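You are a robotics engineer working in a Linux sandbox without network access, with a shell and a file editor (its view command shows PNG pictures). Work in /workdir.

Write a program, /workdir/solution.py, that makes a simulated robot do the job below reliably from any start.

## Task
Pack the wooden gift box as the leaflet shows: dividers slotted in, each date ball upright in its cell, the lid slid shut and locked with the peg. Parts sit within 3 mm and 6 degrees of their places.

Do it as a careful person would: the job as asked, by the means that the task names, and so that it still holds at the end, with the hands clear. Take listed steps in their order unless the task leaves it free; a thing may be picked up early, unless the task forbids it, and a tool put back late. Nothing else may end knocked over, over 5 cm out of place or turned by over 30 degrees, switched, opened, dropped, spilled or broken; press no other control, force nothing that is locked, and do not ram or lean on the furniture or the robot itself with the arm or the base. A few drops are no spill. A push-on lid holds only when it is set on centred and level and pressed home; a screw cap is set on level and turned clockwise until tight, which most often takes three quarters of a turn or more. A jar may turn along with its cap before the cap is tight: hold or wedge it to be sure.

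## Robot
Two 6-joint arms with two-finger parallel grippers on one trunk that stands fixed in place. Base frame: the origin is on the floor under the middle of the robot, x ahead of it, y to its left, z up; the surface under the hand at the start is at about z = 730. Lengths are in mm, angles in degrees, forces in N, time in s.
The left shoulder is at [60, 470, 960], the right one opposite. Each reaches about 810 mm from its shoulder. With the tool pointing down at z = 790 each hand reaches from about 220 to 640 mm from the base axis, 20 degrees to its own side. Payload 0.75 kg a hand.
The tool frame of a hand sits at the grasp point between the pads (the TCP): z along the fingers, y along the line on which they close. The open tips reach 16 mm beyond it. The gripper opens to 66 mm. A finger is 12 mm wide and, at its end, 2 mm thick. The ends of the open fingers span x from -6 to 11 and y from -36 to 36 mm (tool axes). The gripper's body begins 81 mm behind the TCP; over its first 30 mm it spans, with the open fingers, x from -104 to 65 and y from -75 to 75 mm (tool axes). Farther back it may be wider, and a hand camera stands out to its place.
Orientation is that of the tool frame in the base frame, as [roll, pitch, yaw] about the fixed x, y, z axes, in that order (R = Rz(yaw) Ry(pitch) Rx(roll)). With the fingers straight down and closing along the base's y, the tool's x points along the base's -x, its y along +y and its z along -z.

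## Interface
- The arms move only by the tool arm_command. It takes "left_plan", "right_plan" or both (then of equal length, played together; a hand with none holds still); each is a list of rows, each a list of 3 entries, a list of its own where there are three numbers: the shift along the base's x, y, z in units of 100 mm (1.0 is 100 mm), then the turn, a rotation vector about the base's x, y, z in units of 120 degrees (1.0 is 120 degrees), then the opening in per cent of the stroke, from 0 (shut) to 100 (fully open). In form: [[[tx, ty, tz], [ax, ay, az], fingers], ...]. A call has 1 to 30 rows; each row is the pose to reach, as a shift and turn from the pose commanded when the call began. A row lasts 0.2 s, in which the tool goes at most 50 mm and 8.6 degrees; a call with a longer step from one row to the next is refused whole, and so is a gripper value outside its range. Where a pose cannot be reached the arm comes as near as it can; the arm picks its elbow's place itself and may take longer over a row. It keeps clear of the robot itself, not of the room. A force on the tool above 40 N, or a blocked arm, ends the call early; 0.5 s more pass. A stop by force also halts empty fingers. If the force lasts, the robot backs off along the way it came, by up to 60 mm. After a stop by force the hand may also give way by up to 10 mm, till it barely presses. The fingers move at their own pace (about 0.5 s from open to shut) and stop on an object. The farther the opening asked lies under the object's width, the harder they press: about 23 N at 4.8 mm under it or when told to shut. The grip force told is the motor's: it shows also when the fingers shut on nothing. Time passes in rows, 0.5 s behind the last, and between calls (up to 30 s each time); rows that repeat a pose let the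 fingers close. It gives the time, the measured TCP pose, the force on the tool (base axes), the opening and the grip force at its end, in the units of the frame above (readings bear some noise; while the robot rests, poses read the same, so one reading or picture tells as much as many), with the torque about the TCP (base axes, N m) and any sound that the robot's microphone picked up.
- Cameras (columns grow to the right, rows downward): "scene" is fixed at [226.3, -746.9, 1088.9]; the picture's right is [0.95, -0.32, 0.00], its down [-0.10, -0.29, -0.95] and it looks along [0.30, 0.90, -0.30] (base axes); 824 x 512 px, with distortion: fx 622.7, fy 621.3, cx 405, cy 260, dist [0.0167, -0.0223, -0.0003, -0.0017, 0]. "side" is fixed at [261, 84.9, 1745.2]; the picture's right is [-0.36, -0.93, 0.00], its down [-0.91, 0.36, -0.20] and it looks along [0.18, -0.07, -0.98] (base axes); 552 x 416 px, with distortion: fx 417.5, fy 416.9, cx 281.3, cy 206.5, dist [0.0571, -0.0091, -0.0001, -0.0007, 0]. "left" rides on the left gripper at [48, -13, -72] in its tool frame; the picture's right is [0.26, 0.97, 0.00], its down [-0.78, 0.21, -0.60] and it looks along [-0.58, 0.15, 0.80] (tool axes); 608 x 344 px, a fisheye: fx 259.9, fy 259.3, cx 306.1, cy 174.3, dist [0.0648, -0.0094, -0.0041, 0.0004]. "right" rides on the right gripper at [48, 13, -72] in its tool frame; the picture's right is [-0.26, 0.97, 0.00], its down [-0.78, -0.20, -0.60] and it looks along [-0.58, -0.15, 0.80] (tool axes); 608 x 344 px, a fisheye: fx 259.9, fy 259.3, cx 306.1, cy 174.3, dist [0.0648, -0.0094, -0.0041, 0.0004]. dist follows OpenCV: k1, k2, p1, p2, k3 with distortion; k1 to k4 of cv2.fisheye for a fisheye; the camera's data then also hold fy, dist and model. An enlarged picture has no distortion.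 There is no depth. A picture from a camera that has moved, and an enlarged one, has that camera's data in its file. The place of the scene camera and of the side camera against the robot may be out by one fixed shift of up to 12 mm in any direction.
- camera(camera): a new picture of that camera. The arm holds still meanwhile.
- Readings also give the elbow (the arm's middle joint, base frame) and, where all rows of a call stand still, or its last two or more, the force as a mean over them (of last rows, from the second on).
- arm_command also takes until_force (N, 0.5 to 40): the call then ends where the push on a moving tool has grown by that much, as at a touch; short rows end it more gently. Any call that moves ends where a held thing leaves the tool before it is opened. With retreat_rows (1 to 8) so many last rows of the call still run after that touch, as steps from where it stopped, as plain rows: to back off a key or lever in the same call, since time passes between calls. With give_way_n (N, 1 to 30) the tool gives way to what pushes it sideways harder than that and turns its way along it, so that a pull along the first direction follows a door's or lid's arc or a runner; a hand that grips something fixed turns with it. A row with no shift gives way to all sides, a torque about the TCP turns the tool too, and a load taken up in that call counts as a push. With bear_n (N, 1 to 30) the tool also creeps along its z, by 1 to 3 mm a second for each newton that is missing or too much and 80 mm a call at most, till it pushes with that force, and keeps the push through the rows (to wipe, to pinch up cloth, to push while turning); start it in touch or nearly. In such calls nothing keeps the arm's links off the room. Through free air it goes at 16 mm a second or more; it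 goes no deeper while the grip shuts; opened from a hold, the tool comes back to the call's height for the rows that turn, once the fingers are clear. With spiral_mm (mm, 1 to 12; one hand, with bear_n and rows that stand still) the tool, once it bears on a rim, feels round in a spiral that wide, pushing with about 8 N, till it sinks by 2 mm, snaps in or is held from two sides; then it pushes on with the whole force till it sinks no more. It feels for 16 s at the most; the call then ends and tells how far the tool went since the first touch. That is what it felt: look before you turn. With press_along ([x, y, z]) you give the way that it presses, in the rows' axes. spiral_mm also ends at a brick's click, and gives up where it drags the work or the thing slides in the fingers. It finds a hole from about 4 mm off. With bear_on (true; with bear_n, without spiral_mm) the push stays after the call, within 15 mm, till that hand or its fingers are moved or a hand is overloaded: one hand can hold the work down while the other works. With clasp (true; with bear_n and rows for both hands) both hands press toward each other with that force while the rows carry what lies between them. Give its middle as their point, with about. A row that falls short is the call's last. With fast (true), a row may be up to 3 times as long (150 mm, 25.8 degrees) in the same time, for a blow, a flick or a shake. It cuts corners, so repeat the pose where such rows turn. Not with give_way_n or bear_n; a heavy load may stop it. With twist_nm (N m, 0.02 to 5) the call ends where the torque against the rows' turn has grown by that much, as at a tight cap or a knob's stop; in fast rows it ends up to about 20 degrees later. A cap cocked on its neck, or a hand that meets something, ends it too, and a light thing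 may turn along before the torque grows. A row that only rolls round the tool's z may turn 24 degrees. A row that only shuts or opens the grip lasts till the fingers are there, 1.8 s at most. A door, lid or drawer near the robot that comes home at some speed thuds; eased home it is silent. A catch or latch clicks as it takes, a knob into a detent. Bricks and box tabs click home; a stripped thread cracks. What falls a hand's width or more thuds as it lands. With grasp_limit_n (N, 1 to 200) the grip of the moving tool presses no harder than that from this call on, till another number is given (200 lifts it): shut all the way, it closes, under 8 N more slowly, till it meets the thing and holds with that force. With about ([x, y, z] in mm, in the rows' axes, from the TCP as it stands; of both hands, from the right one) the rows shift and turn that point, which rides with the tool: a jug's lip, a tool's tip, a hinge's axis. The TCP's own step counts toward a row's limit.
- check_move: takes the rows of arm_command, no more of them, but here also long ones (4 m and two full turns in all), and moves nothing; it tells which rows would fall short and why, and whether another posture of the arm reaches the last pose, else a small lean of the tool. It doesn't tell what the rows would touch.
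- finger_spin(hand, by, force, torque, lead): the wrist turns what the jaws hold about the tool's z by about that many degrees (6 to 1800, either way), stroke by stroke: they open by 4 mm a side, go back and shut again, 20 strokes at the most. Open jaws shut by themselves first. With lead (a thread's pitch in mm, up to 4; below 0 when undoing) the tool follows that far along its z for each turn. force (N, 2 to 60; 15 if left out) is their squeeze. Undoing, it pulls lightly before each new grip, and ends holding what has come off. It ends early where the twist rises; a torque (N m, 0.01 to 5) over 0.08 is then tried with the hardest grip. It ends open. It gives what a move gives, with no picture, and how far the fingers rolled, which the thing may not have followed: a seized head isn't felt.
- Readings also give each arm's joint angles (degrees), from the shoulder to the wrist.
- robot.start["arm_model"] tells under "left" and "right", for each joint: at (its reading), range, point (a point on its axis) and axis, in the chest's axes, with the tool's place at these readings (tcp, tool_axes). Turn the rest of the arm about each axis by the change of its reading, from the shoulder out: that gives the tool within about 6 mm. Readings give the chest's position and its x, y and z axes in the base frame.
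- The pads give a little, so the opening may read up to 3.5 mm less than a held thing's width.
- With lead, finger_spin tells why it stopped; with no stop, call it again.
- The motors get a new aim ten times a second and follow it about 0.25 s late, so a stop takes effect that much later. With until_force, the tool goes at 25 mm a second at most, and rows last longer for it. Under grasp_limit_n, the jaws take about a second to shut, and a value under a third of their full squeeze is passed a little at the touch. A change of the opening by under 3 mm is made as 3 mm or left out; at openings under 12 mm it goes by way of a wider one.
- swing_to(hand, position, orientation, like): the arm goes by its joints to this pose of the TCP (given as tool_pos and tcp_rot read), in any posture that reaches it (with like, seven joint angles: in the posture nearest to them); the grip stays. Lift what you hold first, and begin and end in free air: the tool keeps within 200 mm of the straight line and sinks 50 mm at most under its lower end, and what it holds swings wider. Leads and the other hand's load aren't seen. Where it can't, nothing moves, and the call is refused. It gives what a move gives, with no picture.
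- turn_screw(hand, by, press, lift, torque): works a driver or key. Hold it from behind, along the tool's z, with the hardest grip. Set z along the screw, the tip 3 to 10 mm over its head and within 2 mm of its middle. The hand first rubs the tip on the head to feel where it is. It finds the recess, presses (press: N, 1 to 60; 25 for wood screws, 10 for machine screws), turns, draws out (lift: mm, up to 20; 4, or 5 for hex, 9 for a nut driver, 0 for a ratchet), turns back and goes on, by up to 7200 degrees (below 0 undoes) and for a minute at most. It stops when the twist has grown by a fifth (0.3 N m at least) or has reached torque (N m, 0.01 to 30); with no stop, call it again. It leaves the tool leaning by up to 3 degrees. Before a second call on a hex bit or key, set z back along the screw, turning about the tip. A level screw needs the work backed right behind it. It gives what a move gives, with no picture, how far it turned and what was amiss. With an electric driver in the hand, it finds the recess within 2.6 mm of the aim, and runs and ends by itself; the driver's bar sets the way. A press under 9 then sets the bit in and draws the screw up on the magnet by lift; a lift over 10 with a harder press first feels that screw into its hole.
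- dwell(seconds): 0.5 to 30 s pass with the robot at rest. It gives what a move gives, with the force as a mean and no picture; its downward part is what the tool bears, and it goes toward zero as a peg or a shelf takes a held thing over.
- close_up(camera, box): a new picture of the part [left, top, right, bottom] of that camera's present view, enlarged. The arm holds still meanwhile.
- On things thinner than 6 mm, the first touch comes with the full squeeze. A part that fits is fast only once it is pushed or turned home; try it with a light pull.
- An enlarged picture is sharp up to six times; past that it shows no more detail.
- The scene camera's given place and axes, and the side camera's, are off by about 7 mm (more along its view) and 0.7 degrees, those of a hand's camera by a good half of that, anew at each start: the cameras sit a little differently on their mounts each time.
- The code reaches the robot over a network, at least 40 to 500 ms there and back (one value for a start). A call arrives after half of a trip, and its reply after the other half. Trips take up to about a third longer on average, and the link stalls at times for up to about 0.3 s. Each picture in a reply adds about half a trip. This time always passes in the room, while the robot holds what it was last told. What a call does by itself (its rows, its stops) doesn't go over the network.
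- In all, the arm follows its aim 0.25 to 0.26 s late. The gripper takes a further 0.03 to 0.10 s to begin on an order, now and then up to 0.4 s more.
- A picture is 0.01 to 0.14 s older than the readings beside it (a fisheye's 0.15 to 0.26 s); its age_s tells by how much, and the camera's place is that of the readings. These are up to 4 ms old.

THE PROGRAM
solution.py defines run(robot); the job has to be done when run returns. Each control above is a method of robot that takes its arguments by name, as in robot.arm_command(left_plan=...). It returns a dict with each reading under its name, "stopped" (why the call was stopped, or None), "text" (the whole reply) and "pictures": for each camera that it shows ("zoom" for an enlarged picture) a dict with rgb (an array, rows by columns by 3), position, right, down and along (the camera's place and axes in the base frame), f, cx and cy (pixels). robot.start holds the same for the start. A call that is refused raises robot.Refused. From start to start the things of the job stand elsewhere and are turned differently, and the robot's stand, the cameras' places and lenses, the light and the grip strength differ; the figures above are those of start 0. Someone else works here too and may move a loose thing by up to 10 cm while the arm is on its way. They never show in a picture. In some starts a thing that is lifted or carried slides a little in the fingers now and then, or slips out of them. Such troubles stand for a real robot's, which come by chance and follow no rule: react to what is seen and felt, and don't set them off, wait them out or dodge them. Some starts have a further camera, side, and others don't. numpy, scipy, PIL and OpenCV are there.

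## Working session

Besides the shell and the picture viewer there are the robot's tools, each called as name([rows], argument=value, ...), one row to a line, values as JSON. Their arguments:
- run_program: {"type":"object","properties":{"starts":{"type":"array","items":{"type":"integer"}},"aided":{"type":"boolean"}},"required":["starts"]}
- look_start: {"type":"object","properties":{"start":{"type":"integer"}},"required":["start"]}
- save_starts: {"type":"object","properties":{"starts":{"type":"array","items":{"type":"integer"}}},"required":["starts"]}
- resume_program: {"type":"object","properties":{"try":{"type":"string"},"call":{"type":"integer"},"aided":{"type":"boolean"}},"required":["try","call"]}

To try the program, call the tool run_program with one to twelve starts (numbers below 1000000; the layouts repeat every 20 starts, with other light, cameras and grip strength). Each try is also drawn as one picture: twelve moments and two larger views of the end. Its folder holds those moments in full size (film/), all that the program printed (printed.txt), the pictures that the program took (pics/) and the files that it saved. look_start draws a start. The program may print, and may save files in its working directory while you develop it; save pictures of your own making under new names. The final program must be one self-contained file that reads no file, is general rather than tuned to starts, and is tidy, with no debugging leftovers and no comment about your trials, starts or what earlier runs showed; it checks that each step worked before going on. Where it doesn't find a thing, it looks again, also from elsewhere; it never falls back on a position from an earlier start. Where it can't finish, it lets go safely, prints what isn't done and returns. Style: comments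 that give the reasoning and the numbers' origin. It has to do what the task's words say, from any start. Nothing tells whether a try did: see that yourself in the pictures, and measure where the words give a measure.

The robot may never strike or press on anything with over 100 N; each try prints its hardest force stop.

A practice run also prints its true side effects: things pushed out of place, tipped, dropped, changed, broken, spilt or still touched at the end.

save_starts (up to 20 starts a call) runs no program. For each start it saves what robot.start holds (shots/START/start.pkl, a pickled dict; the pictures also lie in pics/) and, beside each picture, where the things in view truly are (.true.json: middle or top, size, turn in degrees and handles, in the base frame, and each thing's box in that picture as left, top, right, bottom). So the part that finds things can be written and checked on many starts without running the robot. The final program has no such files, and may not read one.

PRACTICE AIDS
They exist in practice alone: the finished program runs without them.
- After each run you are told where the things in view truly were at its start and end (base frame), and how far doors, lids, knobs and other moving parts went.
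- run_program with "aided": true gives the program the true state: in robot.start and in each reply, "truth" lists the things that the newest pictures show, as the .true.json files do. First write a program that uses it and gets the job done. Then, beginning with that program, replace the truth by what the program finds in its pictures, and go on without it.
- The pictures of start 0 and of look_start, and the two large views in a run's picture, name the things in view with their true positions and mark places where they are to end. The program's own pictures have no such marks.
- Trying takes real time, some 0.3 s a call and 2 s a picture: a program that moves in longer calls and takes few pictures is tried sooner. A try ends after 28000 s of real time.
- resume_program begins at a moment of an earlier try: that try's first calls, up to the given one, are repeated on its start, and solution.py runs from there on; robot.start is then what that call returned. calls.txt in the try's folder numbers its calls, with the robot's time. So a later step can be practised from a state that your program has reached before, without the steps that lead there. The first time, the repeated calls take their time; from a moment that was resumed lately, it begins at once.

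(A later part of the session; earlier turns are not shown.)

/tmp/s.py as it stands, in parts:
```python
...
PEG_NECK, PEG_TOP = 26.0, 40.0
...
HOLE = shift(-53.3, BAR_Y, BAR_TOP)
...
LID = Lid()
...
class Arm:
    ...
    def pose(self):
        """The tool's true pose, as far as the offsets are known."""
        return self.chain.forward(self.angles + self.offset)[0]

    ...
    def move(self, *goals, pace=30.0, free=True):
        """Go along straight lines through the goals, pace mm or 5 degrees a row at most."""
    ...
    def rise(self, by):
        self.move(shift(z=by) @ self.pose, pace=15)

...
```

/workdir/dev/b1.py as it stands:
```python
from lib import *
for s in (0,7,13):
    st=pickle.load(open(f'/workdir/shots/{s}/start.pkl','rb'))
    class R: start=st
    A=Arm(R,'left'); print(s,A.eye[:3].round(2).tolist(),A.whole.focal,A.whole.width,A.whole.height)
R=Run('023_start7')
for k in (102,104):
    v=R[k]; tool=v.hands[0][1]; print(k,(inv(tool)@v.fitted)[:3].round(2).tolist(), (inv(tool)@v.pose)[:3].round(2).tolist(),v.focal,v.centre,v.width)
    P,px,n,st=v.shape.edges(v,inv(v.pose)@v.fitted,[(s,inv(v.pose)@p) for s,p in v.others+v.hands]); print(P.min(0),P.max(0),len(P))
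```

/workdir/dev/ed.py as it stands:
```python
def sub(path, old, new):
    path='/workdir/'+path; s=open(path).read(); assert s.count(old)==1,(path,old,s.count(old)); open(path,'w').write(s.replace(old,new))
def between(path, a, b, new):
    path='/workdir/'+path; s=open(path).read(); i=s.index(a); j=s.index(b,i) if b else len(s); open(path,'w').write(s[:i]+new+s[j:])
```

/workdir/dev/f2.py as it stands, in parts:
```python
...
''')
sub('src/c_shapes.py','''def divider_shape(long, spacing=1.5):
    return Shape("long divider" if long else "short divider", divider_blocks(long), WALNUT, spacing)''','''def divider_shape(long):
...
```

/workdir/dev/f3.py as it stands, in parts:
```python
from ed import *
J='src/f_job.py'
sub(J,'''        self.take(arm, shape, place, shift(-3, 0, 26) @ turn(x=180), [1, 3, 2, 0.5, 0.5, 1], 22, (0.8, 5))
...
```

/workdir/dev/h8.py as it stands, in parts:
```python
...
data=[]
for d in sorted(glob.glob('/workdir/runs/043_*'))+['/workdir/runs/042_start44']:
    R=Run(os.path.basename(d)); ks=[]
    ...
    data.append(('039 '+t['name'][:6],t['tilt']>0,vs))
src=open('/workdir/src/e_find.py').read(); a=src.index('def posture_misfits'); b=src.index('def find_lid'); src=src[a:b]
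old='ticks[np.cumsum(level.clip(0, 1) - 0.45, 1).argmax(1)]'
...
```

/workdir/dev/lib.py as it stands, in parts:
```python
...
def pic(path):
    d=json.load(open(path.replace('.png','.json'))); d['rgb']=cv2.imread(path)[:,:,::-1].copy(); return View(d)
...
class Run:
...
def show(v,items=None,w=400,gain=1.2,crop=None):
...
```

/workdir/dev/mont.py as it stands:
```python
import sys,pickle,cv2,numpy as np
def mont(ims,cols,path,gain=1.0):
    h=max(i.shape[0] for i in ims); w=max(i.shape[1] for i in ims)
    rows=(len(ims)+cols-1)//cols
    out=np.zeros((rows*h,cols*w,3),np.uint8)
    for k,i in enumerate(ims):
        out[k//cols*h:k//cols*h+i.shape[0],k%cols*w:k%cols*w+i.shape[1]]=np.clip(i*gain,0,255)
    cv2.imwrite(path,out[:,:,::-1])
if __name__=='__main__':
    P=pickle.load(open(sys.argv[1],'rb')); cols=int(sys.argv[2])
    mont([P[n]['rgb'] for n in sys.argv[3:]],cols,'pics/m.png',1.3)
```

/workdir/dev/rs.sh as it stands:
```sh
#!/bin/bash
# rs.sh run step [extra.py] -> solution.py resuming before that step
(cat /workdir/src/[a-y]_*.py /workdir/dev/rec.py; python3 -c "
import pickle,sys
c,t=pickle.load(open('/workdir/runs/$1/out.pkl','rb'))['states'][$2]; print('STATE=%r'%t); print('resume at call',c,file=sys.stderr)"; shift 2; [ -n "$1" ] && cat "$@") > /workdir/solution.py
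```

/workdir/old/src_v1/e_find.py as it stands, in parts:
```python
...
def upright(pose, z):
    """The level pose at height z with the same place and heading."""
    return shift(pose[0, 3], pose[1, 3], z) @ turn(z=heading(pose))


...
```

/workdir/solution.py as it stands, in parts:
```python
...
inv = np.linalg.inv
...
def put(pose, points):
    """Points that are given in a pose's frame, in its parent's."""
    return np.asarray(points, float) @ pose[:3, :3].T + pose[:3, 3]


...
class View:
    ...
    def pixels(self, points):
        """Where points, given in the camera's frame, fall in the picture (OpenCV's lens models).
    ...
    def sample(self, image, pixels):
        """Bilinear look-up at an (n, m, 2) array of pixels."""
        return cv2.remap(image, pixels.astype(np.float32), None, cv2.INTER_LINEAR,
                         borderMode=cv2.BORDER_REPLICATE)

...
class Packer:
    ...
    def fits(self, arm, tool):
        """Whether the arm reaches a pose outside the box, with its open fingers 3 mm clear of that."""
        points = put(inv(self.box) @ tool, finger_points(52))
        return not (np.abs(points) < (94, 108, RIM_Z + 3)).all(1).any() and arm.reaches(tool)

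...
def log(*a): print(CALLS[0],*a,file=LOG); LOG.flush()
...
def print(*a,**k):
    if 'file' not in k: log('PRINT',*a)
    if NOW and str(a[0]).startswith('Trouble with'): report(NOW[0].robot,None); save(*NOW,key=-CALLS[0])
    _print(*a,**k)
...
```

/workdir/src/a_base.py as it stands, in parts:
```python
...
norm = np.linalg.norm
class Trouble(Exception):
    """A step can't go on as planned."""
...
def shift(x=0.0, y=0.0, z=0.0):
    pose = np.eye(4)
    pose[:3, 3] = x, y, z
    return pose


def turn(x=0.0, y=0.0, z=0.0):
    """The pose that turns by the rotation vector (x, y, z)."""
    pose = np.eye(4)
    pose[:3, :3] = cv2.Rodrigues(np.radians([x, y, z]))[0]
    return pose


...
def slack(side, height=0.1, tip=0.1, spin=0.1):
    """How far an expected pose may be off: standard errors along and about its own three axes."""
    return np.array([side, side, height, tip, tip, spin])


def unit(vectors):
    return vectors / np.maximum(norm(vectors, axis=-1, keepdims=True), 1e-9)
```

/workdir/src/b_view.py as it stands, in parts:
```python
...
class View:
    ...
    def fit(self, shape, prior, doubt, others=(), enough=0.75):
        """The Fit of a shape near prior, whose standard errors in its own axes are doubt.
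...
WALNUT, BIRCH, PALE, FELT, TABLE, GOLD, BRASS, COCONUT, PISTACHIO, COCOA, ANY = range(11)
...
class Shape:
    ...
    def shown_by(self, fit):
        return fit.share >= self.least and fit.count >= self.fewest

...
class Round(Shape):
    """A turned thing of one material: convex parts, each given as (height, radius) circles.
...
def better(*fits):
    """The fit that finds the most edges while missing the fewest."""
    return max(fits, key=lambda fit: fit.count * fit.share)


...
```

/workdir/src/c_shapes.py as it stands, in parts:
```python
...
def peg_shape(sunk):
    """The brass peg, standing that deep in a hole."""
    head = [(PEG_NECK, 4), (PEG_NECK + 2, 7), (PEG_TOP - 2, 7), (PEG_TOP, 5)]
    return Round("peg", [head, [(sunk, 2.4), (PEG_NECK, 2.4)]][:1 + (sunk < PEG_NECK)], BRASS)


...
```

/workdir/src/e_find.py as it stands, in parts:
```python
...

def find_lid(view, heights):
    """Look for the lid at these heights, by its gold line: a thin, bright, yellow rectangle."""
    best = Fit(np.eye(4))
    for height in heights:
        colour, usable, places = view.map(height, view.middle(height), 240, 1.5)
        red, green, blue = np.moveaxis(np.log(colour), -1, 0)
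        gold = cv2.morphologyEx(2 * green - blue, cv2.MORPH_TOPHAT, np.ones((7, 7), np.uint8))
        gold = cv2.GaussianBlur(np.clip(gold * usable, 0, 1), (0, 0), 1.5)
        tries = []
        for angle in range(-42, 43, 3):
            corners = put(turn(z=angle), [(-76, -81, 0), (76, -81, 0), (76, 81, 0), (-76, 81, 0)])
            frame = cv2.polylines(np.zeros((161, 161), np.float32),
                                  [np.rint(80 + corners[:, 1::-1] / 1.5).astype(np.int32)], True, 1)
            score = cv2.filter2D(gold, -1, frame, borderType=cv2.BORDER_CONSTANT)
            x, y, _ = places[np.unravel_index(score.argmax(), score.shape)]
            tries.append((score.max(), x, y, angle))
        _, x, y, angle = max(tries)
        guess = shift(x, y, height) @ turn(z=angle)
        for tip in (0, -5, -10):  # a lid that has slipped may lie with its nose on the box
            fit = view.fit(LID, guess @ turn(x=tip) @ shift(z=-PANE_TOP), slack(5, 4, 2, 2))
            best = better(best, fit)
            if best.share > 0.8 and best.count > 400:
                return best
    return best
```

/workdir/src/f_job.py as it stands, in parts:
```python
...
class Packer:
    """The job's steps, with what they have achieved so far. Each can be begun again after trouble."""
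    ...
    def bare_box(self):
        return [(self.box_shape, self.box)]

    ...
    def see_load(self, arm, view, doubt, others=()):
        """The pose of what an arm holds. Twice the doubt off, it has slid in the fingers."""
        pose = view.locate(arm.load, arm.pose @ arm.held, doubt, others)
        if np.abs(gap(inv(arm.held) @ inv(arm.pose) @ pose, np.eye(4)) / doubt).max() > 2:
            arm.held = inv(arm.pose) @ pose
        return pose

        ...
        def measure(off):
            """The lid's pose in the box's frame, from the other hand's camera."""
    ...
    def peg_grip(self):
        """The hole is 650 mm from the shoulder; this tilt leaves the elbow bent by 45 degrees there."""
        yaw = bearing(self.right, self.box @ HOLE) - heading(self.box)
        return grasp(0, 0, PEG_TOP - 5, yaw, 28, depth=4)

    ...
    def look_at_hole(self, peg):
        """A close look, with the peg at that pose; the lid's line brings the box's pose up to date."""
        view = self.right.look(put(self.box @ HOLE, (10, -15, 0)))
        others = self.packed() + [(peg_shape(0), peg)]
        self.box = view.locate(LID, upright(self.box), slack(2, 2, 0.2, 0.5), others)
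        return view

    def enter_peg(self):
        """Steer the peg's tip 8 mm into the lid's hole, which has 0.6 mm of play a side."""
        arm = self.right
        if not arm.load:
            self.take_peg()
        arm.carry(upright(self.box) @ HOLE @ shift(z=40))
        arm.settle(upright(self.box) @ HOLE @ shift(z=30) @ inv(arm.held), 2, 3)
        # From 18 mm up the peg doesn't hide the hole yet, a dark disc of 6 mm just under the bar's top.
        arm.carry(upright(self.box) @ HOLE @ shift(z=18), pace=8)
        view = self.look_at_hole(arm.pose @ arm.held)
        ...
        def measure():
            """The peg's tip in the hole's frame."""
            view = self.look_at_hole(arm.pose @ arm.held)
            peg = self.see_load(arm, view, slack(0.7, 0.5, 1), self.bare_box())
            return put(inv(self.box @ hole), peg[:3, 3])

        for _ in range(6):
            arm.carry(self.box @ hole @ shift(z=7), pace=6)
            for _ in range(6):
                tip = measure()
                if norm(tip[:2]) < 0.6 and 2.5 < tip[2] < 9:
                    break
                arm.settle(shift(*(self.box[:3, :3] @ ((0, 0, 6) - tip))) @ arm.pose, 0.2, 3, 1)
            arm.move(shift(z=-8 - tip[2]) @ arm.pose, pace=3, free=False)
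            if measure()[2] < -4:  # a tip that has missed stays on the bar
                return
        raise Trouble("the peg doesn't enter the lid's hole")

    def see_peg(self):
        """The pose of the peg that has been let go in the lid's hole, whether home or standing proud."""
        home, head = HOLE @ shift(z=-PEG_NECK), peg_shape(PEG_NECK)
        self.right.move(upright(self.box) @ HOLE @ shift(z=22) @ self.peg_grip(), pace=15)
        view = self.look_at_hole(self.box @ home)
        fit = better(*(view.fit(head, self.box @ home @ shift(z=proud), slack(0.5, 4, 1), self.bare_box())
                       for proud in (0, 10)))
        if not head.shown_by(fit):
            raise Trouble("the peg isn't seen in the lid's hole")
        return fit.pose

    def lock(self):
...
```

```bash
cd /workdir && for r in 050_start121 050_start120; do echo == $r; sed -n '/STEP 19/,$p' runs/$r/log.txt | grep -v TRUTHS | cut -c1-150; done
```

```text
== 050_start121
587 STEP 19 the peg t=1028
588   move r follow__<move [ 370. -300.  890.] by 298.4 miss [2.4 1.9 5.3] F [-3.1 -1.6 -0.8]
589 #459 find_round<find peg 0.93 78 [-1.5  0.1 -0.3  0.   0.   0. ] @ [ 380.8 -300.   739.7]
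590   move r follow__<move [ 380.  -301.9  832.2] by 63.7 miss [ 2.3 -0.4 -1.1] F [ 5.8  1.7 -6. ]
591 #460 take<grip_peg peg 0.80 79 [ 2.1  1.2 -1.7 -0.  -0.2  0. ] @ [ 382.9 -298.7  738. ]
592   move r follow__<move [ 382.  -300.6  785.5] by 45.6 miss [0.1 1.9 1.4] F [ 0.8  0.4 -0.5]
593   move r follow__<settle [ 382.  -300.6  786.3] by 2.0 miss [ 0.3 -0.3 -0.2] F [ 0.7  0.3 -1.7]
594 #461 take<grip_peg peg 0.86 95 [ 0.2  0.9  0.6  0.  -0.   0. ] @ [ 383.1 -297.8  738.6]
595 grip right 0 -> 13.0 21.8
596   move r follow__<move [ 383.4 -300.1  856.7] by 70.0 miss [0.3 0.7 0.8] F [-3.1 -0.9 -1.7]
597 #462 take_peg<enter_peg peg 1.00 74 [ 1.8 -0.3 -0.5  1.4 -1.3  0. ] @ [ 385.3 -297.3  808.9]
598   move r follow__<move [318.8 123.6 878.6] by 428.4 miss [ 1.5 -3.9 -6.2] F [ -6.6 -17.8  -1.5]
599   move r follow__<move [318.8 123.6 868.6] by 5.7 miss [ 0.2 -1.4 -6.9] F [ -4.7 -12.3  -2. ]
600   move r follow__<move [318.8 123.6 868.6] by 7.1 miss [ 0.1 -0.4 -6.1] F [-2.6 -9.5 -1.6]
601   move r follow__<move [318.8 123.6 868.6] by 6.1 miss [-0.5  0.4 -6.6] F [ 5.8 13.8 -1.1]
602   move r follow__<move [318.8 123.6 868.6] by 6.6 miss [-0.5 -1.9 -5.3] F [-3.3 -7.9 -4.9]
603   move r follow__<move [318.8 123.6 868.6] by 5.6 miss [-0.7  0.3 -4.4] F [ 9.  22.5 -1.8]
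604   move r follow__<move [318.8 123.6 856.6] by 7.6 miss [-2.  -2.6 -1.2] F [-1.5 -3.8 -4. ]
605 #463 look_at_hole<enter_peg lid 0.83 285 [-0.   0.   1.7  0.  -0.1 -0.1] @ [372.   26.1 731.6]
605 #464 enter_peg<lock peg's_hole 0.50 35 [ 1.2  0.8  0.   0.  -0.  -0. ] @ [320.4 125.2 791.6]
605 #465 enter_peg<lock peg's_hole 0.49 34 [ 1.2  0.8  0.1  0.  -0.  -0. ] @ [320.4 125.2 791.6]
606   move r follow__<move [319.9 124.4 847.2] by 9.4 miss [-1.4  1.2  3.6] F [ 2.   5.4 -0.9]
607 #466 look_at_hole<measure lid 0.76 257 [ 0.3  0.   0.6 -0.1 -0.1  0.1] @ [372.2  26.1 732.2]
607 #467 measure<enter_peg peg 0.56 40 [ 0.1  0.2 -0.1 -0.1 -0.3  0. ] @ [319.1 127.  802.2]
607 #468 measure<enter_peg peg 0.57 43 [ 1.4  0.5 -1.4 -1.7 -0.3  0. ] @ [320.5 127.4 800.9]
608   move r follow__<move [320.  123.9 846.8] by 4.7 miss [-0.7 -0.5 -0.1] F [-3.2 -5.8 -2.9]
609 #469 look_at_hole<measure lid 0.71 237 [-0.2  0.5 -0.8 -0.  -0.1 -0.3] @ [372.   26.7 731.4]
609 #470 measure<enter_peg peg 0.64 47 [ 0.  -0.  -0.  -0.2 -0.3  0. ] @ [319.7 124.4 798. ]
609 #471 measure<enter_peg peg 0.64 47 [ 0.3  0.2 -0.5 -0.4 -0.3  0. ] @ [320.  124.6 797.6]
610   move r follow__<settle [320.4 124.9 847.6] by 2.1 miss [1.5 0.6 1. ] F [ 5.7 13.6 -0.4]
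611 #472 look_at_hole<measure lid 0.72 235 [ 0.  -0.6  0.6 -0.  -0.1  0.2] @ [372.   26.1 732. ]
611 #473 measure<enter_peg peg 0.58 42 [ 0.1 -0.1  0.  -0.4 -0.6  0. ] @ [323.  127.1 800.1]
611 #474 measure<enter_peg peg 0.68 52 [ 0.9  0.8 -1.2 -0.9  1.2 -0. ] @ [323.7 128.  798.8]
612   move r follow__<move [318.7 122.8 847.7] by 4.3 miss [-1.5  0.2 -0.3] F [ 1.6  4.4 -2. ]
613 #475 look_at_hole<measure lid 0.72 242 [-0.2  0.3 -0.4 -0.  -0.1 -0.2] @ [371.8  26.4 731.6]
613 #476 measure<enter_peg peg 0.69 52 [-0.2  0.1 -0.1 -0.4 -0.7  0. ] @ [319.  125.4 797.5]
613 #477 measure<enter_peg peg 0.71 53 [-0.1  0.2 -0.3 -0.4 -1.   0. ] @ [319.1 125.5 797.3]
614   move r follow__<settle [318.8 123.4 847.9] by 1.7 miss [0.9 0.4 2.3] F [-1.1 -6.  -2.1]
615 #478 look_at_hole<measure lid 0.66 220 [ 0.1 -0.1  0.4 -0.1 -0.1 -0. ] @ [371.9  26.3 732. ]
615 #479 look_at_hole<measure lid 0.68 226 [ 0.7  0.  -0.2 -0.6 -0.7 -0.2] @ [372.5  26.4 731.4]
615 #480 measure<enter_peg peg 0.59 44 [-0.3  0.1 -0.2 -0.3 -0.4  0. ] @ [321.4 126.5 800.2]
615 #481 measure<enter_peg peg 0.58 44 [ 0.   0.3 -0.6 -0.7 -0.   0. ] @ [321.7 126.7 799.8]
616   move r follow__<settle [319.1 123.  849.7] by 1.1 miss [0.5 0.4 0.8] F [-2.3 -8.1 -2.1]
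617 #482 look_at_hole<measure lid 0.72 240 [ 0.2  0.3 -0.8  0.  -0.1  0. ] @ [372.1  26.6 731.2]
617 #483 measure<enter_peg peg 0.60 45 [-0.3  0.1 -0.1 -0.2 -0.2  0. ] @ [321.2 125.9 800.6]
617 #484 measure<enter_peg peg 0.61 46 [-0.2  0.2 -0.2 -0.3 -0.2  0. ] @ [321.3 126.  800.4]
618   move r follow__<move [319.3 123.4 847.1] by 3.4 miss [-1.7  1.2  1.6] F [ 1.4  3.5 -1.6]
619   move r follow__<move [317.6 124.6 831.3] by 17.4 miss [ 1.2 -0.5  0.6] F [ 0.9  1.7 -1.8]
620 #485 look_at_hole<measure lid 0.77 253 [-0.8 -0.1  0.7 -0.1 -0.1  0.3] @ [371.3  26.5 732. ]
620 #486 measure<enter_peg peg 0.85 45 [-0.3  0.  -0.   0.3 -0.2  0. ] @ [320.3 126.6 782.1]
621   move r follow__<move [318.7 120.1 831. ] by 4.1 miss [-0.8  0.6 -0.1] F [-0.9 -1.7 -3.8]
622 grip right 24 -> 23.8 0.0
623   move r follow__<move [317.7 122.8 861.4] by 30.3 miss [2.7 1.4 3.4] F [ 6.  15.1  0.5]
624 #487 look_at_hole<see_peg lid 0.93 300 [ 0.   0.3 -0.3  0.  -0.   0.2] @ [371.4  26.8 731.7]
624 #488 see_peg<lock peg 0.59 41 [ 0.3 -0.2 -0.2  0.4  0.4  0. ] @ [318.6 124.6 765.4]
624 #489 see_peg<lock peg 0.14 10 [ 0.1  0.1  5.3 -0.2  0.1 -0. ] @ [318.3 125.  781. ]
625   move r follow__<move [320.4 124.2 914.9] by 50.0 miss [1.1 1.4 1.4] F [3.1 9.3 0.5]
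628 RESULT box [373.0, 27.0] 0.0 coco+0+0 0.0,0.5,0 | coco+0+1 0.0,-0.5,0 | coco+1+1 1.0,-0.5,0 | coco+1-1 -1.0,-0.5,0 | coco-1+0 -1.0,-0.5,0 | coco-1
== 050_start120
538 STEP 19 the peg t=823
539   move r follow__<move [ 370. -300.  890.] by 298.3 miss [1.3 2.  3.1] F [1.3 1.2 1.2]
540 #409 find_round<find peg 0.99 69 [-1.2  0.5 -0.9 -0.  -0.  -0. ] @ [ 360.6 -311.6  739.1]
541   move r follow__<move [ 359.8 -313.5  831.6] by 64.4 miss [0.5 0.5 1.7] F [ 4.4  0.3 -1.9]
542 #410 take<grip_peg peg 0.77 76 [ 0.6  1.2 -2.3 -0.  -0.1  0. ] @ [ 361.1 -310.3  736.8]
543   move r follow__<move [ 360.3 -312.2  784.2] by 49.1 miss [ 0.6 -0.3  1. ] F [-2.7 -0.2 -1. ]
544 #411 take<grip_peg peg 0.85 96 [-0.1  0.8  0.9  0.  -0.   0. ] @ [ 361.  -309.6  737.7]
545 grip right 0 -> 12.7 33.1
546   move r follow__<move [ 360.7 -312.3  855.2] by 70.0 miss [-1.1 -0.1  2.5] F [-3.1 -1.3  1.8]
547 #412 take_peg<enter_peg peg 0.99 71 [ 0.8  0.   0.8  2.5 -0.5 -0. ] @ [ 360.8 -309.3  811. ]
548   move r follow__<move [324.9 120.9 876.7] by 435.1 miss [ 1.6 -1.1 -3.3] F [ -7.5 -17.3  -0.7]
549   move r follow__<move [324.9 120.9 866.7] by 7.0 miss [-0.1 -0.1 -1.3] F [ -5.9 -13.   -0.6]
550   move r follow__<move [324.9 120.9 854.7] by 10.7 miss [-0.1 -1.  -5.5] F [ -5.6 -15.   -1.8]
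551 #413 look_at_hole<enter_peg lid 0.79 266 [ 0.8  0.2  1.2  0.  -0.1 -0.2] @ [382.4  25.5 731.1]
551 #414 enter_peg<lock peg's_hole 0.56 37 [ 1.7  0.7  0.   0.  -0.  -0. ] @ [328.2 122.8 791.1]
551 #415 enter_peg<lock peg's_hole 0.58 38 [ 1.7  0.6  0.   0.  -0.  -0. ] @ [328.2 122.7 791.2]
552   move r follow__<move [327.6 121.9 844.9] by 5.6 miss [ 2.   0.4 -1.9] F [ 4.3 11.   0.1]
553 #416 look_at_hole<measure lid 0.78 251 [ 0.3 -0.4  0.3  0.  -0.1  0. ] @ [382.6  25.1 731.4]
553 #417 measure<enter_peg peg 0.69 51 [ 0.  -0.  -0.1 -0.2  0.  -0. ] @ [330.4 123.3 796.1]
553 #418 measure<enter_peg peg 0.71 52 [ 0.2  0.1 -0.4 -0.3  0.2 -0. ] @ [330.5 123.4 795.9]
554   move r follow__<settle [327.6 121.5 842.3] by 2.3 miss [0.3 1.  0. ] F [-2.7 -7.  -0.1]
555 #419 look_at_hole<measure lid 0.77 256 [-0.   0.2 -0.2 -0.  -0.1 -0.1] @ [382.6  25.3 731.2]
555 #420 measure<enter_peg peg 0.61 45 [ 0.2 -0.  -0.2 -0.3 -0.2  0. ] @ [329.  123.1 795.4]
555 #421 measure<enter_peg peg 0.64 47 [ 0.4  0.2 -0.5 -0.6 -0.  -0. ] @ [329.2 123.3 795. ]
556   move r follow__<move [327.9 122.5 830.1] by 12.2 miss [-0.1  0.8  2.1] F [4.4 9.8 1.5]
557 #422 look_at_hole<measure lid 0.78 254 [-0.5  0.5 -0.1  0.  -0.1 -0.3] @ [382.1  25.8 731.1]
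557 #423 measure<enter_peg peg 0.71 40 [ 0.3 -0.  -0.1 -0.1 -0.3 -0. ] @ [329.1 124.1 785.3]
557 #424 measure<enter_peg peg 0.80 45 [ 0.9  0.7 -0.4  0.6 -1.  -0. ] @ [329.7 124.8 785. ]
558   move r follow__<move [327.9 119.3 831.1] by 4.1 miss [-2.7  0.7 -5.5] F [ 2.5  7.3 -4.3]
559 grip right 24 -> 23.7 0.0
560   move r follow__<move [326.1 120.8 860.6] by 35.0 miss [ 0.3 -0.6 -8.5] F [ 5.8 13.1 -2.6]
561 #425 look_at_hole<see_peg lid 0.77 254 [-0.1 -1.1 -0.2 -0.  -0.1  0.7] @ [382.   24.7 730.9]
561 #426 see_peg<lock peg 0.60 42 [ 0.4 -0.2 -1.1  0.2  0.7 -0. ] @ [326.1 120.8 763.6]
561 #427 see_peg<lock peg 0.21 15 [ 0.2 -0.1 -1.8  0.2  0.4 -0. ] @ [325.8 120.8 772.9]
562   move r follow__<move [326.3 120.2 902. ] by 50.0 miss [-0.4 -2.  -5.9] F [-0.4 -0.3 -3.4]
565 RESULT box [381.0, 27.0] 2.0 coco+0+0 -0.1,0.5,0 | coco+0+1 1.0,0.5,0 | coco+1+1 -0.0,-0.3,0 | coco+1-1 -0.1,0.6,0 | coco-1+0 -1.1,1.4,0 | coco-1-
```

```bash
cd /workdir && cat dev/lib.py; for d in runs/043_* runs/038_* runs/050_*; do echo -n "$(basename $d): "; grep -h "see_peg" $d/log.txt | grep " peg " | awk '{printf "%s/%s ", $5,$6}'; echo; done
```

```text
import glob,pickle,sys,time,json,os,hashlib
sys.path.insert(0,'/workdir/dev')
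for f in sorted(glob.glob('/workdir/src/[a-y]_*.py')): exec(compile(open(f).read(),f,'exec'))
from mont import mont
np.set_printoptions(precision=2,suppress=True,linewidth=200)
def pic(path):
    d=json.load(open(path.replace('.png','.json'))); d['rgb']=cv2.imread(path)[:,:,::-1].copy(); return View(d)
def unpack(p):
    cls=globals()[p[0]]; s=cls.__new__(cls); s.__dict__.update(p[1]); return s
class Run:
    def __init__(s,name):
        s.dir=sorted(glob.glob(f"/workdir/runs/{name}*"))[0]; s.fits=pickle.load(open(s.dir+'/out.pkl','rb'))['fits']
        idx=s.dir+'/index.json'
        if not os.path.exists(idx): json.dump({hashlib.md5(np.ascontiguousarray(cv2.imread(f)[:,:,::-1])).hexdigest():f for f in glob.glob(s.dir+'/pics/*.png')},open(idx,'w'))
        s.index=json.load(open(idx))
    def __getitem__(s,k):
        d=s.fits[k]; v=pic(s.index[d['md5']]); v.pose=d['pose']; v.hands=[(unpack(a),p) for a,p in d['hands']]
        v.shape=unpack(d['shape']); v.others=[(unpack(a),p) for a,p in d['others']]; v.prior=d['prior']; v.fitted=d['fit']; v.doubt=d['doubt']; v.by=d['by']; v.share=d['share']; v.call=d['call']
        return v
def show(v,items=None,w=400,gain=1.2,crop=None):
    im=np.clip(v.rgb*gain,0,255).astype(np.uint8); x0=y0=0
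    if crop: x0,y0,x1,y1=[int(c*n) for c,n in zip(crop,(v.width,v.height)*2)]; im=im[y0:y1,x0:x1]
    scale=w/im.shape[1]; im=np.ascontiguousarray(cv2.resize(im,None,fx=scale,fy=scale,interpolation=cv2.INTER_CUBIC if scale>1 else cv2.INTER_AREA))
    b=inv(v.pose); oth=[(s,b@p) for s,p in getattr(v,'others',[])+v.hands]
    for shape,T in ([(v.shape,v.fitted)] if items is None else items):
        P,px,n,st=shape.edges(v,b@T,oth)
        if not len(P): continue
        off,found=edge_offsets(v,px,n,st,2)
        for u,ok in zip((px-[x0,y0]+.5)*scale-.5,found&(abs(off)<1)):
            if 0<=u[0]<im.shape[1]-1 and 0<=u[1]<im.shape[0]-1: im[int(round(u[1])),int(round(u[0]))]=(0,255,255) if ok else (255,0,255)
    return im
def fitw(im,w): return cv2.resize(im,(w,int(im.shape[0]*w/im.shape[1])),interpolation=cv2.INTER_AREA)
def snaps(name):
    R=Run(name); out=[]
    for d in pickle.load(open(R.dir+'/snaps.pkl','rb')):
        v=pic(R.index[d['md5']]); v.pose=d['pose']; v.tool=d['tool']; v.hands=[(hand_shape(d['opening']),d['tool'])]; v.truth=d['truth']; v.tag=d['tag']; out.append(v)
    return out
def rehand(v):
    h,T=v.hands[0]
    if len(h.low)==16: v.hands=[(hand_shape(2*(1-h.high[0,1])),T)]
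    return v
def dots(v,items=None,w=600,gain=1.3):
    im=np.ascontiguousarray(cv2.resize(np.clip(v.rgb*gain,0,255).astype(np.uint8),(w,w*v.height//v.width))); b=inv(v.pose)
    for shape,T in ([(v.shape,v.fitted)] if items is None else items):
        P,px,n,st=shape.edges(v,b@T,[(s,b@p) for s,p in getattr(v,'others',[])+v.hands])
        if not len(P): continue
        off,found=edge_offsets(v,px,n,st,2)
        for u,ok in zip((px+.5)*w/v.width-.5,found&(abs(off)<1)): cv2.circle(im,tuple(int(round(c)) for c in u),1,(0,255,255) if ok else (255,0,255),-1)
    return im
043_start53: 0.76/53 0.24/17 
043_start54: 0.81/57 0.19/13 
043_start55: 0.80/56 0.19/13 
043_start56: 0.66/46 0.40/28 
043_start57: 0.61/43 0.21/15 
043_start58: 0.79/55 0.20/14 
043_start59: 0.61/43 0.17/12 
043_start60: 0.64/45 0.16/11 
043_start61: 0.57/40 0.17/12 
043_start62: 0.56/39 0.29/20 
043_start63: 0.64/45 0.20/14 
043_start64: 0.84/59 0.17/12 
038_start44: 
050_start120: 0.60/42 0.21/15 
050_start121: 0.59/41 0.14/10 
```

```bash
cd /workdir/dev && cp ../old/solution_v7.py ../solution.py && cat > tip.py <<'EOF'
from lib import *
np.set_printoptions(precision=1,linewidth=220)
vis=[];hid=[]
for d in sorted(glob.glob('/workdir/runs/043_*')+glob.glob('/workdir/runs/050_*')):
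    R=Run(os.path.basename(d)); ks=[k for k,f in enumerate(R.fits) if f['by'].startswith('measure') and f['shape'][1].get('name')=='peg']
    last={}
    for k in ks: last[R.fits[k]['call']]=k
    rows=[]
    for k in last.values():
        v=R[k]; t=np.arange(-4,19,1.)
        px=v.pixels(put(inv(v.pose)@v.fitted,np.outer(t,(0,0,1))))
        r,g,b=np.log(v.sample(v.colour,px[None]))[0].T; y=2*g-r-b
        rows.append((y,v.fitted[2,3]))
    print(os.path.basename(d)[-3:],'before',rows[-2][0]); print('    z=%5.1f'%(rows[-1][1]-791),rows[-1][0])
    for y,z in rows: (hid if z<787.5 else vis).append((y[4:7].mean(),y[18:].mean()))
for n,a in (('visible',vis),('hidden',hid)):
    a=np.array(a); print(n,len(a),'tip %.2f..%.2f'%(a[:,0].min(),a[:,0].max()),'shaft %.2f..%.2f'%(a[:,1].min(),a[:,1].max()),'diff %.2f..%.2f'%((a[:,1]-a[:,0]).min(),(a[:,1]-a[:,0]).max()))
EOF
python tip.py
```

```text
t53 before [0.3 0.5 0.8 0.8 0.8 0.9 1.  1.  0.9 0.9 0.9 0.9 0.9 0.9 0.9 1.  0.9 0.9 0.8 0.9 0.9 0.9 0.8]
    z= -6.9 [-0.   0.   0.1  0.3  0.7  0.7  0.7  0.8  0.8  0.9  1.   0.9  1.   1.   1.   1.   1.   0.9  1.   1.   1.   0.9  0.9]
t54 before [0.  0.6 0.9 1.  0.9 1.  1.  1.  1.  0.9 0.9 0.9 1.  0.9 0.9 0.9 0.8 0.9 0.8 0.8 0.9 0.9 0.9]
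    z=-10.2 [ 0.2  0.2  0.2  0.1  0.1 -0.  -0.  -0.   0.   0.1  0.4  0.6  0.7  0.8  0.8  0.8  0.8  0.9  0.9  0.9  1.1  1.   0.9]
t55 before [-0.1  0.4  0.8  0.8  0.8  0.9  0.8  0.9  1.   0.9  0.9  0.9  1.   0.9  1.   1.   1.   0.8  0.8  0.9  0.9  0.9  0.9]
    z=-10.1 [ 0.3  0.2  0.2  0.2 -0.  -0.   0.  -0.   0.1  0.1  0.6  0.6  0.7  0.8  0.9  0.9  0.8  0.9  0.9  0.8  0.8  0.9  1. ]
t56 before [-0.1  0.1  0.6  1.   1.1  0.9  1.   1.   1.   0.9  0.7  0.9  1.   1.   1.1  0.9  0.8  1.1  1.   1.   0.9  0.8  0.7]
    z=-12.2 [ 0.3  0.1  0.  -0.  -0.  -0.   0.1  0.1  0.5  0.6  0.7  0.6  0.9  0.7  0.7  0.9  1.   1.   0.8  0.9  0.9  0.9  0.8]
t57 before [-0.   0.3  0.7  0.9  0.9  1.   0.9  0.9  0.9  1.   0.9  0.8  0.8  0.8  0.9  0.8  0.9  0.9  0.9  0.9  0.9  0.9  0.8]
    z= -9.3 [-0.1 -0.   0.   0.   0.1  0.3  0.5  0.7  0.7  0.8  0.8  0.8  0.9  0.8  0.8  0.8  0.8  0.9  0.9  0.9  0.9  0.9  0.9]
t58 before [-0.1  0.2  0.5  0.8  0.8  0.9  0.9  0.9  0.8  1.   0.9  0.8  0.9  0.8  0.8  0.8  0.8  0.8  0.7  0.7  0.8  0.7  0.7]
    z= -8.9 [ 0.2  0.  -0.1 -0.1 -0.  -0.  -0.   0.2  0.7  0.7  0.6  0.7  0.8  0.8  0.8  0.8  0.8  0.9  1.   1.   0.9  0.9  0.9]
t59 before [-0.1  0.2  0.6  0.9  0.9  0.9  0.9  0.9  0.9  0.9  0.9  0.9  0.9  0.9  0.8  0.9  0.8  0.8  0.8  0.7  0.8  0.7  0.7]
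    z= -9.4 [ 0.2  0.2  0.1 -0.  -0.1 -0.  -0.   0.   0.2  0.6  0.7  0.7  0.7  0.7  0.8  0.8  0.8  0.8  0.8  0.8  0.8  0.9  0.8]
t60 before [0.3 0.6 0.9 0.9 1.  0.9 0.9 0.8 0.9 0.9 0.9 1.  0.9 0.9 0.9 0.9 1.  0.9 0.9 0.9 0.8 0.9 0.8]
    z= -8.5 [-0.1 -0.  -0.  -0.   0.1  0.3  0.8  0.8  0.9  0.9  0.9  0.9  0.8  0.9  1.   0.9  0.9  0.9  0.9  0.9  0.8  0.9  0.8]
t61 before [0.2 0.6 0.9 1.  0.9 0.9 0.9 1.1 1.  0.8 0.9 0.8 1.  0.9 1.  0.8 0.8 0.9 1.1 0.9 0.8 0.8 0.9]
    z= -7.5 [ 0.  -0.1 -0.   0.   0.   0.1  0.2  0.5  0.7  0.6  0.8  0.8  0.8  0.8  0.8  0.9  1.   0.9  1.   0.8  0.8  0.9  0.9]
t62 before [0.5 0.7 1.  0.9 0.9 0.8 0.9 1.  0.9 1.  1.  1.  0.9 1.  0.9 0.9 0.9 1.  1.  0.9 1.  1.  1. ]
    z= -6.5 [0.  0.1 0.1 0.5 0.7 0.8 0.8 0.8 0.8 0.8 0.8 0.9 0.9 0.8 0.8 0.9 0.9 1.  1.  0.9 0.9 0.9 0.9]
t63 before [0.1 0.5 0.8 0.9 0.9 1.  0.9 0.8 0.8 0.8 0.9 0.8 0.9 1.  1.  0.9 0.7 0.8 0.9 0.9 0.7 0.7 0.8]
    z= -8.3 [-0.1 -0.1  0.   0.   0.   0.2  0.6  0.6  0.8  0.6  0.6  0.8  0.7  0.8  0.9  0.9  0.7  0.8  0.8  0.8  0.9  0.9  0.8]
t64 before [-0.1  0.1  0.7  0.9  1.   1.1  1.   1.   1.1  1.1  1.   0.9  0.9  0.9  0.9  0.9  0.9  0.9  0.8  0.8  0.9  0.8  0.8]
    z= -7.9 [-0.  -0.1 -0.   0.   0.1  0.4  0.7  0.8  0.8  0.9  0.9  0.9  0.9  0.9  1.   1.   0.9  1.   1.   0.9  1.   1.   0.9]
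120 before [-0.1  0.1  0.6  0.9  0.9  0.9  0.9  0.9  0.9  0.9  0.8  0.8  0.9  0.9  0.8  0.8  0.9  0.8  0.9  0.8  0.8  0.8  0.9]
    z= -6.0 [-0.   0.1  0.3  0.6  0.7  0.6  0.8  0.8  0.7  0.8  0.8  0.8  0.9  0.9  0.9  0.9  0.9  0.8  0.8  0.8  0.9  0.8  0.8]
121 before [0.  0.3 0.8 1.  1.1 1.2 1.  1.1 1.1 1.  1.  0.9 0.9 0.8 0.9 0.9 1.  1.  0.7 0.9 1.  0.8 0.8]
    z= -8.9 [-0.  -0.   0.   0.1  0.   0.1  0.2  0.6  0.7  0.7  0.7  0.8  0.9  0.8  0.9  0.9  0.8  1.   0.7  0.9  1.   1.   1. ]
visible 66 tip 0.82..1.08 shaft 0.74..0.96 diff -0.23..0.10
hidden 16 tip -0.05..0.82 shaft 0.82..0.96 diff 0.08..0.94
```

```bash
cd /workdir/dev && cat > seat.py <<'EOF'
from lib import *
cases=[]
for d in sorted(glob.glob('/workdir/runs/043_*')+glob.glob('/workdir/runs/050_*')):
    R=Run(os.path.basename(d)); k=[k for k,f in enumerate(R.fits) if f['by'].startswith('see_peg') and f['shape'][1].get('name')=='peg'][0]
    v=R[k]; v.box=v.others[0][1]; v.boxshape=v.others[0][0]; cases.append((os.path.basename(d)[-3:],v))
ref=cases[-1][1]; rel=inv(ref.pose)@ref.box
for r,k in (('120',668),('123',880),('120',681),('121',692),('121',706),('121',731)):
    v=pic(glob.glob('/workdir/runs/049_start%s/pics/%d_zoom.png'%(r,k))[0]); v.hands=[(s,v.pose@inv(ref.pose)@p) for s,p in ref.hands]
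    f=better(*(v.fit(LID,v.pose@rel@shift(z=z),slack(6,5,1,2)) for z in (0,-6,6))); v.box=f.pose; v.boxshape=ref.boxshape; cases.append(('%s:%d(%.2f)'%(r,k,f.share),v))
head=[(PEG_NECK, 4), (PEG_NECK + 2, 7), (PEG_TOP - 2, 7), (PEG_TOP, 5)]
ims=[]
for n,v in cases:
    out=[]
    for ground,doubt in ((BIRCH,slack(.5,4,1)),(WALNUT,slack(.5,4,1)),(BIRCH,slack(1,3,1)),(WALNUT,slack(1,3,1)),(WALNUT,slack(1.5,3,1))):
        sh=Round('peg',[head],BRASS,ground); home=v.box@HOLE@shift(z=-PEG_NECK)
        fs=[v.fit(sh,home@shift(z=p),doubt,[(v.boxshape,v.box)]) for p in (0,10)]
        out.append('%.2f/%.2f z%4.1f'%(fs[0].share,fs[1].share,(inv(home)@better(*fs).pose)[2,3]))
        if ground==BIRCH and doubt[0]==.5: v.others=[(v.boxshape,v.box)]; ims.append(show(v,[(sh,fs[0].pose)],400,1.4,(.56,.2,.78,.42)))
    print(n,' | '.join(out))
mont([ims[i] for i in (8,9,14,15)],4,'/workdir/pics/m.png')
EOF
python seat.py
```

```text
t53 0.76/0.24 z-1.5 | 0.74/0.19 z-1.4 | 0.76/0.23 z-1.5 | 0.76/0.20 z-1.3 | 0.79/0.21 z-1.4
t54 0.81/0.19 z-1.2 | 0.81/0.19 z-1.3 | 0.89/0.17 z-2.0 | 0.89/0.19 z-2.1 | 0.89/0.17 z-2.5
t55 0.80/0.19 z-2.1 | 0.80/0.19 z-2.2 | 0.80/0.20 z-2.5 | 0.80/0.20 z-2.6 | 0.81/0.21 z-2.8
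t56 0.66/0.40 z-0.2 | 0.70/0.40 z-0.2 | 0.87/0.39 z-2.9 | 0.87/0.40 z-2.9 | 0.73/0.41 z 0.8
t57 0.61/0.21 z 0.2 | 0.63/0.19 z 0.2 | 0.83/0.21 z-3.4 | 0.67/0.20 z 1.0 | 0.67/0.23 z 1.4
t58 0.79/0.20 z-1.0 | 0.80/0.21 z-0.9 | 0.77/0.23 z-1.0 | 0.80/0.21 z-0.9 | 0.80/0.26 z-0.8
t59 0.61/0.17 z-0.1 | 0.63/0.17 z-0.1 | 0.64/0.19 z 0.3 | 0.67/0.19 z 0.5 | 0.69/0.19 z 0.8
t60 0.64/0.16 z-1.7 | 0.67/0.21 z-1.6 | 0.66/0.20 z-1.8 | 0.69/0.23 z-1.6 | 0.71/0.20 z-1.7
t61 0.57/0.17 z-0.5 | 0.66/0.19 z-0.6 | 0.51/0.19 z 0.5 | 0.57/0.19 z 0.5 | 0.80/0.19 z-3.9
t62 0.56/0.29 z-1.0 | 0.56/0.29 z-0.3 | 0.64/0.36 z 0.6 | 0.67/0.29 z 0.8 | 0.77/0.29 z-2.8
t63 0.64/0.20 z-1.5 | 0.64/0.21 z-1.2 | 0.64/0.20 z-1.1 | 0.67/0.21 z-0.9 | 0.64/0.21 z-0.8
t64 0.84/0.17 z-2.0 | 0.83/0.17 z-2.1 | 0.87/0.20 z-2.4 | 0.87/0.20 z-2.5 | 0.87/0.20 z-2.7
120 0.60/0.21 z-1.1 | 0.61/0.30 z-0.9 | 0.60/0.27 z-1.1 | 0.63/0.31 z-0.8 | 0.66/0.31 z-1.3
121 0.59/0.14 z-0.2 | 0.60/0.14 z-0.2 | 0.57/0.17 z-0.3 | 0.60/0.21 z-0.2 | 0.59/0.20 z-0.2
120:668(0.75) 0.80/0.77 z 1.5 | 0.76/0.76 z 1.4 | 0.77/0.27 z 1.1 | 0.81/0.30 z 1.2 | 0.81/0.77 z 1.0
123:880(0.82) 0.60/0.59 z 0.7 | 0.69/0.60 z 0.7 | 0.69/0.29 z 0.1 | 0.73/0.31 z 0.1 | 0.73/0.64 z-0.5
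120:681(0.84) 0.63/0.63 z 1.6 | 0.71/0.73 z 1.9 | 0.66/0.61 z 1.3 | 0.77/0.80 z 2.2 | 0.79/0.79 z 1.2
121:692(0.72) 0.04/0.14 z13.3 | 0.04/0.16 z13.4 | 0.00/0.13 z12.9 | 0.00/0.19 z12.5 | 0.04/0.21 z12.2
121:706(0.82) 0.03/0.07 z13.0 | 0.03/0.07 z13.1 | 0.03/0.09 z12.3 | 0.03/0.09 z12.3 | 0.06/0.11 z13.2
121:731(0.77) 0.16/0.20 z11.2 | 0.17/0.20 z11.2 | 0.20/0.20 z 4.9 | 0.17/0.20 z11.1 | 0.17/0.20 z11.0
```

View /workdir/pics/m.png

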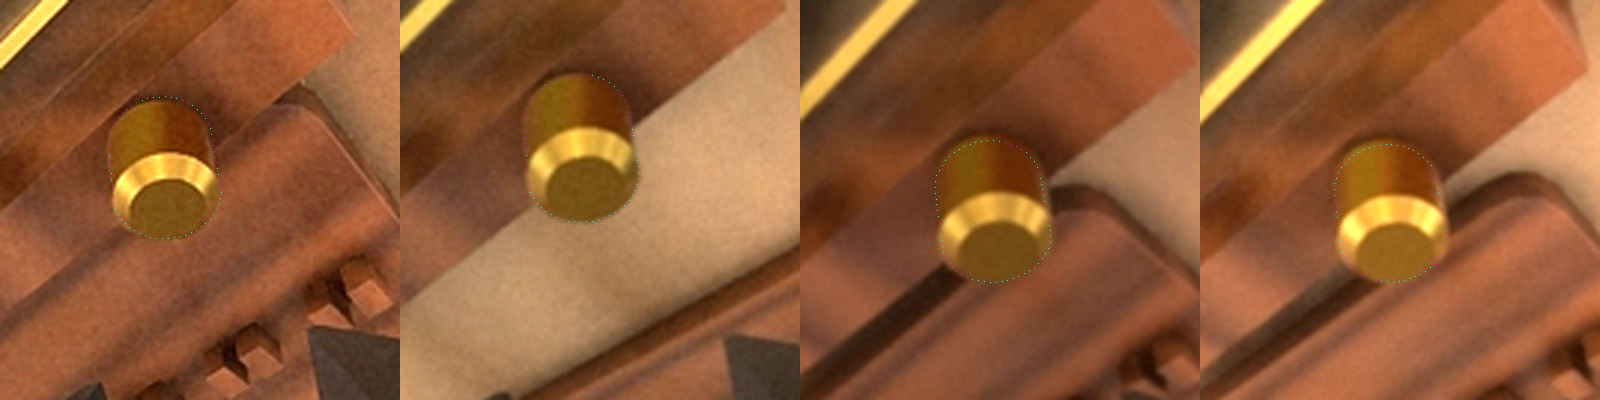

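```bash
cd /workdir && python - <<'EOF'
import sys
sys.path.insert(0,'dev')
from ed import sub
sub('src/c_shapes.py','''    """The brass peg, standing that deep in a hole."""
    head = [(PEG_NECK, 4), (PEG_NECK + 2, 7), (PEG_TOP - 2, 7), (PEG_TOP, 5)]
    return Round("peg", [head, [(sunk, 2.4), (PEG_NECK, 2.4)]][:1 + (sunk < PEG_NECK)], BRASS)
''','''    """The peg, standing that deep in a hole. Brass mirrors the wood, which blurs half its outline."""
    head = [(PEG_NECK, 4), (PEG_NECK + 2, 7), (PEG_TOP - 2, 7), (PEG_TOP, 5)]
    shaft = [(sunk, 2.4), (PEG_NECK, 2.4)]
    return Round("peg", [head, shaft] if sunk < PEG_NECK else [head], BRASS, least=0.4)
''')
sub('src/e_find.py','''def find_lid(view, heights):
''','''def tip_hidden(view, peg):
    """Whether the peg shows its shaft but not its tip; brass is about 0.8 yellower than walnut."""
    points = put(inv(view.pose) @ peg, np.outer([[-1, -0.5, 0], [14, 16, 18]], (0, 0, 1)))
    colour = view.sample(view.colour, view.pixels(points).reshape(2, 3, 2))
    tip, shaft = (np.log(colour) @ (-1, 2, -1)).mean(1)
    return shaft - tip > 0.4


def find_lid(view, heights):
''')
p='src/f_job.py'
sub(p,'''        """Steer the peg's tip 8 mm into the lid's hole, which has 0.6 mm of play a side."""''',
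'''        """Steer the peg's tip 10 mm into the lid's hole, which has 0.6 mm of play a side."""''')
sub(p,'''            """The peg's tip in the hole's frame."""
            view = self.look_at_hole(arm.pose @ arm.held)
            peg = self.see_load(arm, view, slack(0.7, 0.5, 1), self.bare_box())
            return put(inv(self.box @ hole), peg[:3, 3])
''','''            """The peg's tip in the hole's frame, and whether it is hidden."""
            view = self.look_at_hole(arm.pose @ arm.held)
            peg = self.see_load(arm, view, slack(0.7, 0.5, 1), self.bare_box())
            return put(inv(self.box @ hole), peg[:3, 3]), tip_hidden(view, peg)
''')
sub(p,'''                tip = measure()
                if norm(tip[:2])''','''                tip, _ = measure()
                if norm(tip[:2])''')
sub(p,'''            arm.move(shift(z=-8 - tip[2]) @ arm.pose, pace=3, free=False)
            if measure()[2] < -4:  # a tip that has missed stays on the bar
                return
''','''            # The hole's mouth is a funnel; the tip goes out of sight from 7 mm down.
            arm.move(shift(z=-10.5 - tip[2]) @ arm.pose, pace=3, free=False)
            tip, hidden = measure()
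            if hidden and tip[2] < -4:
                return
            if not hidden:
                # One camera tells a distance only to some mm. A tip that has missed stands on the
                # bar, which shows how far along the line of sight the measure is off.
                sight = tip - (inv(self.box @ hole) @ arm.pose @ arm.eye)[:3, 3]
                hole = hole @ shift(*(sight * tip[2] / sight[2]))
            arm.rise(10)
''')
sub(p,'''        self.right.move(upright(self.box) @ HOLE @ shift(z=22) @ self.peg_grip(), pace=15)
        view = self.look_at_hole(self.box @ home)
        fit = better(*(view.fit(head, self.box @ home @ shift(z=proud), slack(0.5, 4, 1), self.bare_box())
                       for proud in (0, 10)))
        if not head.shown_by(fit):
            raise Trouble("the peg isn't seen in the lid's hole")
        return fit.pose
''','''        for aside in (0, 20):
            self.right.move(upright(self.box) @ HOLE @ shift(z=22) @ turn(z=aside) @ self.peg_grip(), pace=15)
            view = self.look_at_hole(self.box @ home)
            fit = better(*(view.fit(head, self.box @ home @ shift(z=proud), slack(1, 3, 1), self.bare_box())
                           for proud in (0, 10)))
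            if head.shown_by(fit):
                return fit.pose
        raise Trouble("the peg isn't seen in the lid's hole")
''')
EOF
cat > dev/bias.py <<'EOF'

# test: the peg's measured distance is off by BIAS mm along the camera's line of sight
_see_load=Packer.see_load
def see_load_(self,arm,view,doubt,others=()):
    p=_see_load(self,arm,view,doubt,others)
    if arm.load.name!='peg': return p
    return shift(*(BIAS*unit(p[:3,3]-view.pose[:3,3])))@p
Packer.see_load=see_load_
_hid=tip_hidden
def tip_hidden(view,peg):
    h=_hid(view,shift(*(-BIAS*unit(peg[:3,3]-view.pose[:3,3])))@peg); log('HIDDEN',h); return h
_sp=Packer.see_peg
def see_peg_(self):
    p=_sp(self)
    self.right.move(upright(self.box) @ HOLE @ shift(z=22) @ turn(z=20) @ self.peg_grip(), pace=15)
    v=self.look_at_hole(self.box@HOLE@shift(z=-PEG_NECK)); v.fit(peg_shape(PEG_NECK),self.box@HOLE@shift(z=-PEG_NECK),slack(1,3,1),self.bare_box())
    return p
Packer.see_peg=see_peg_
EOF
echo "BIAS=6" > dev/b1.py; dev/rs.sh 050_start121 19 dev/bias.py dev/b1.py
```

```text
resume at call 587
```

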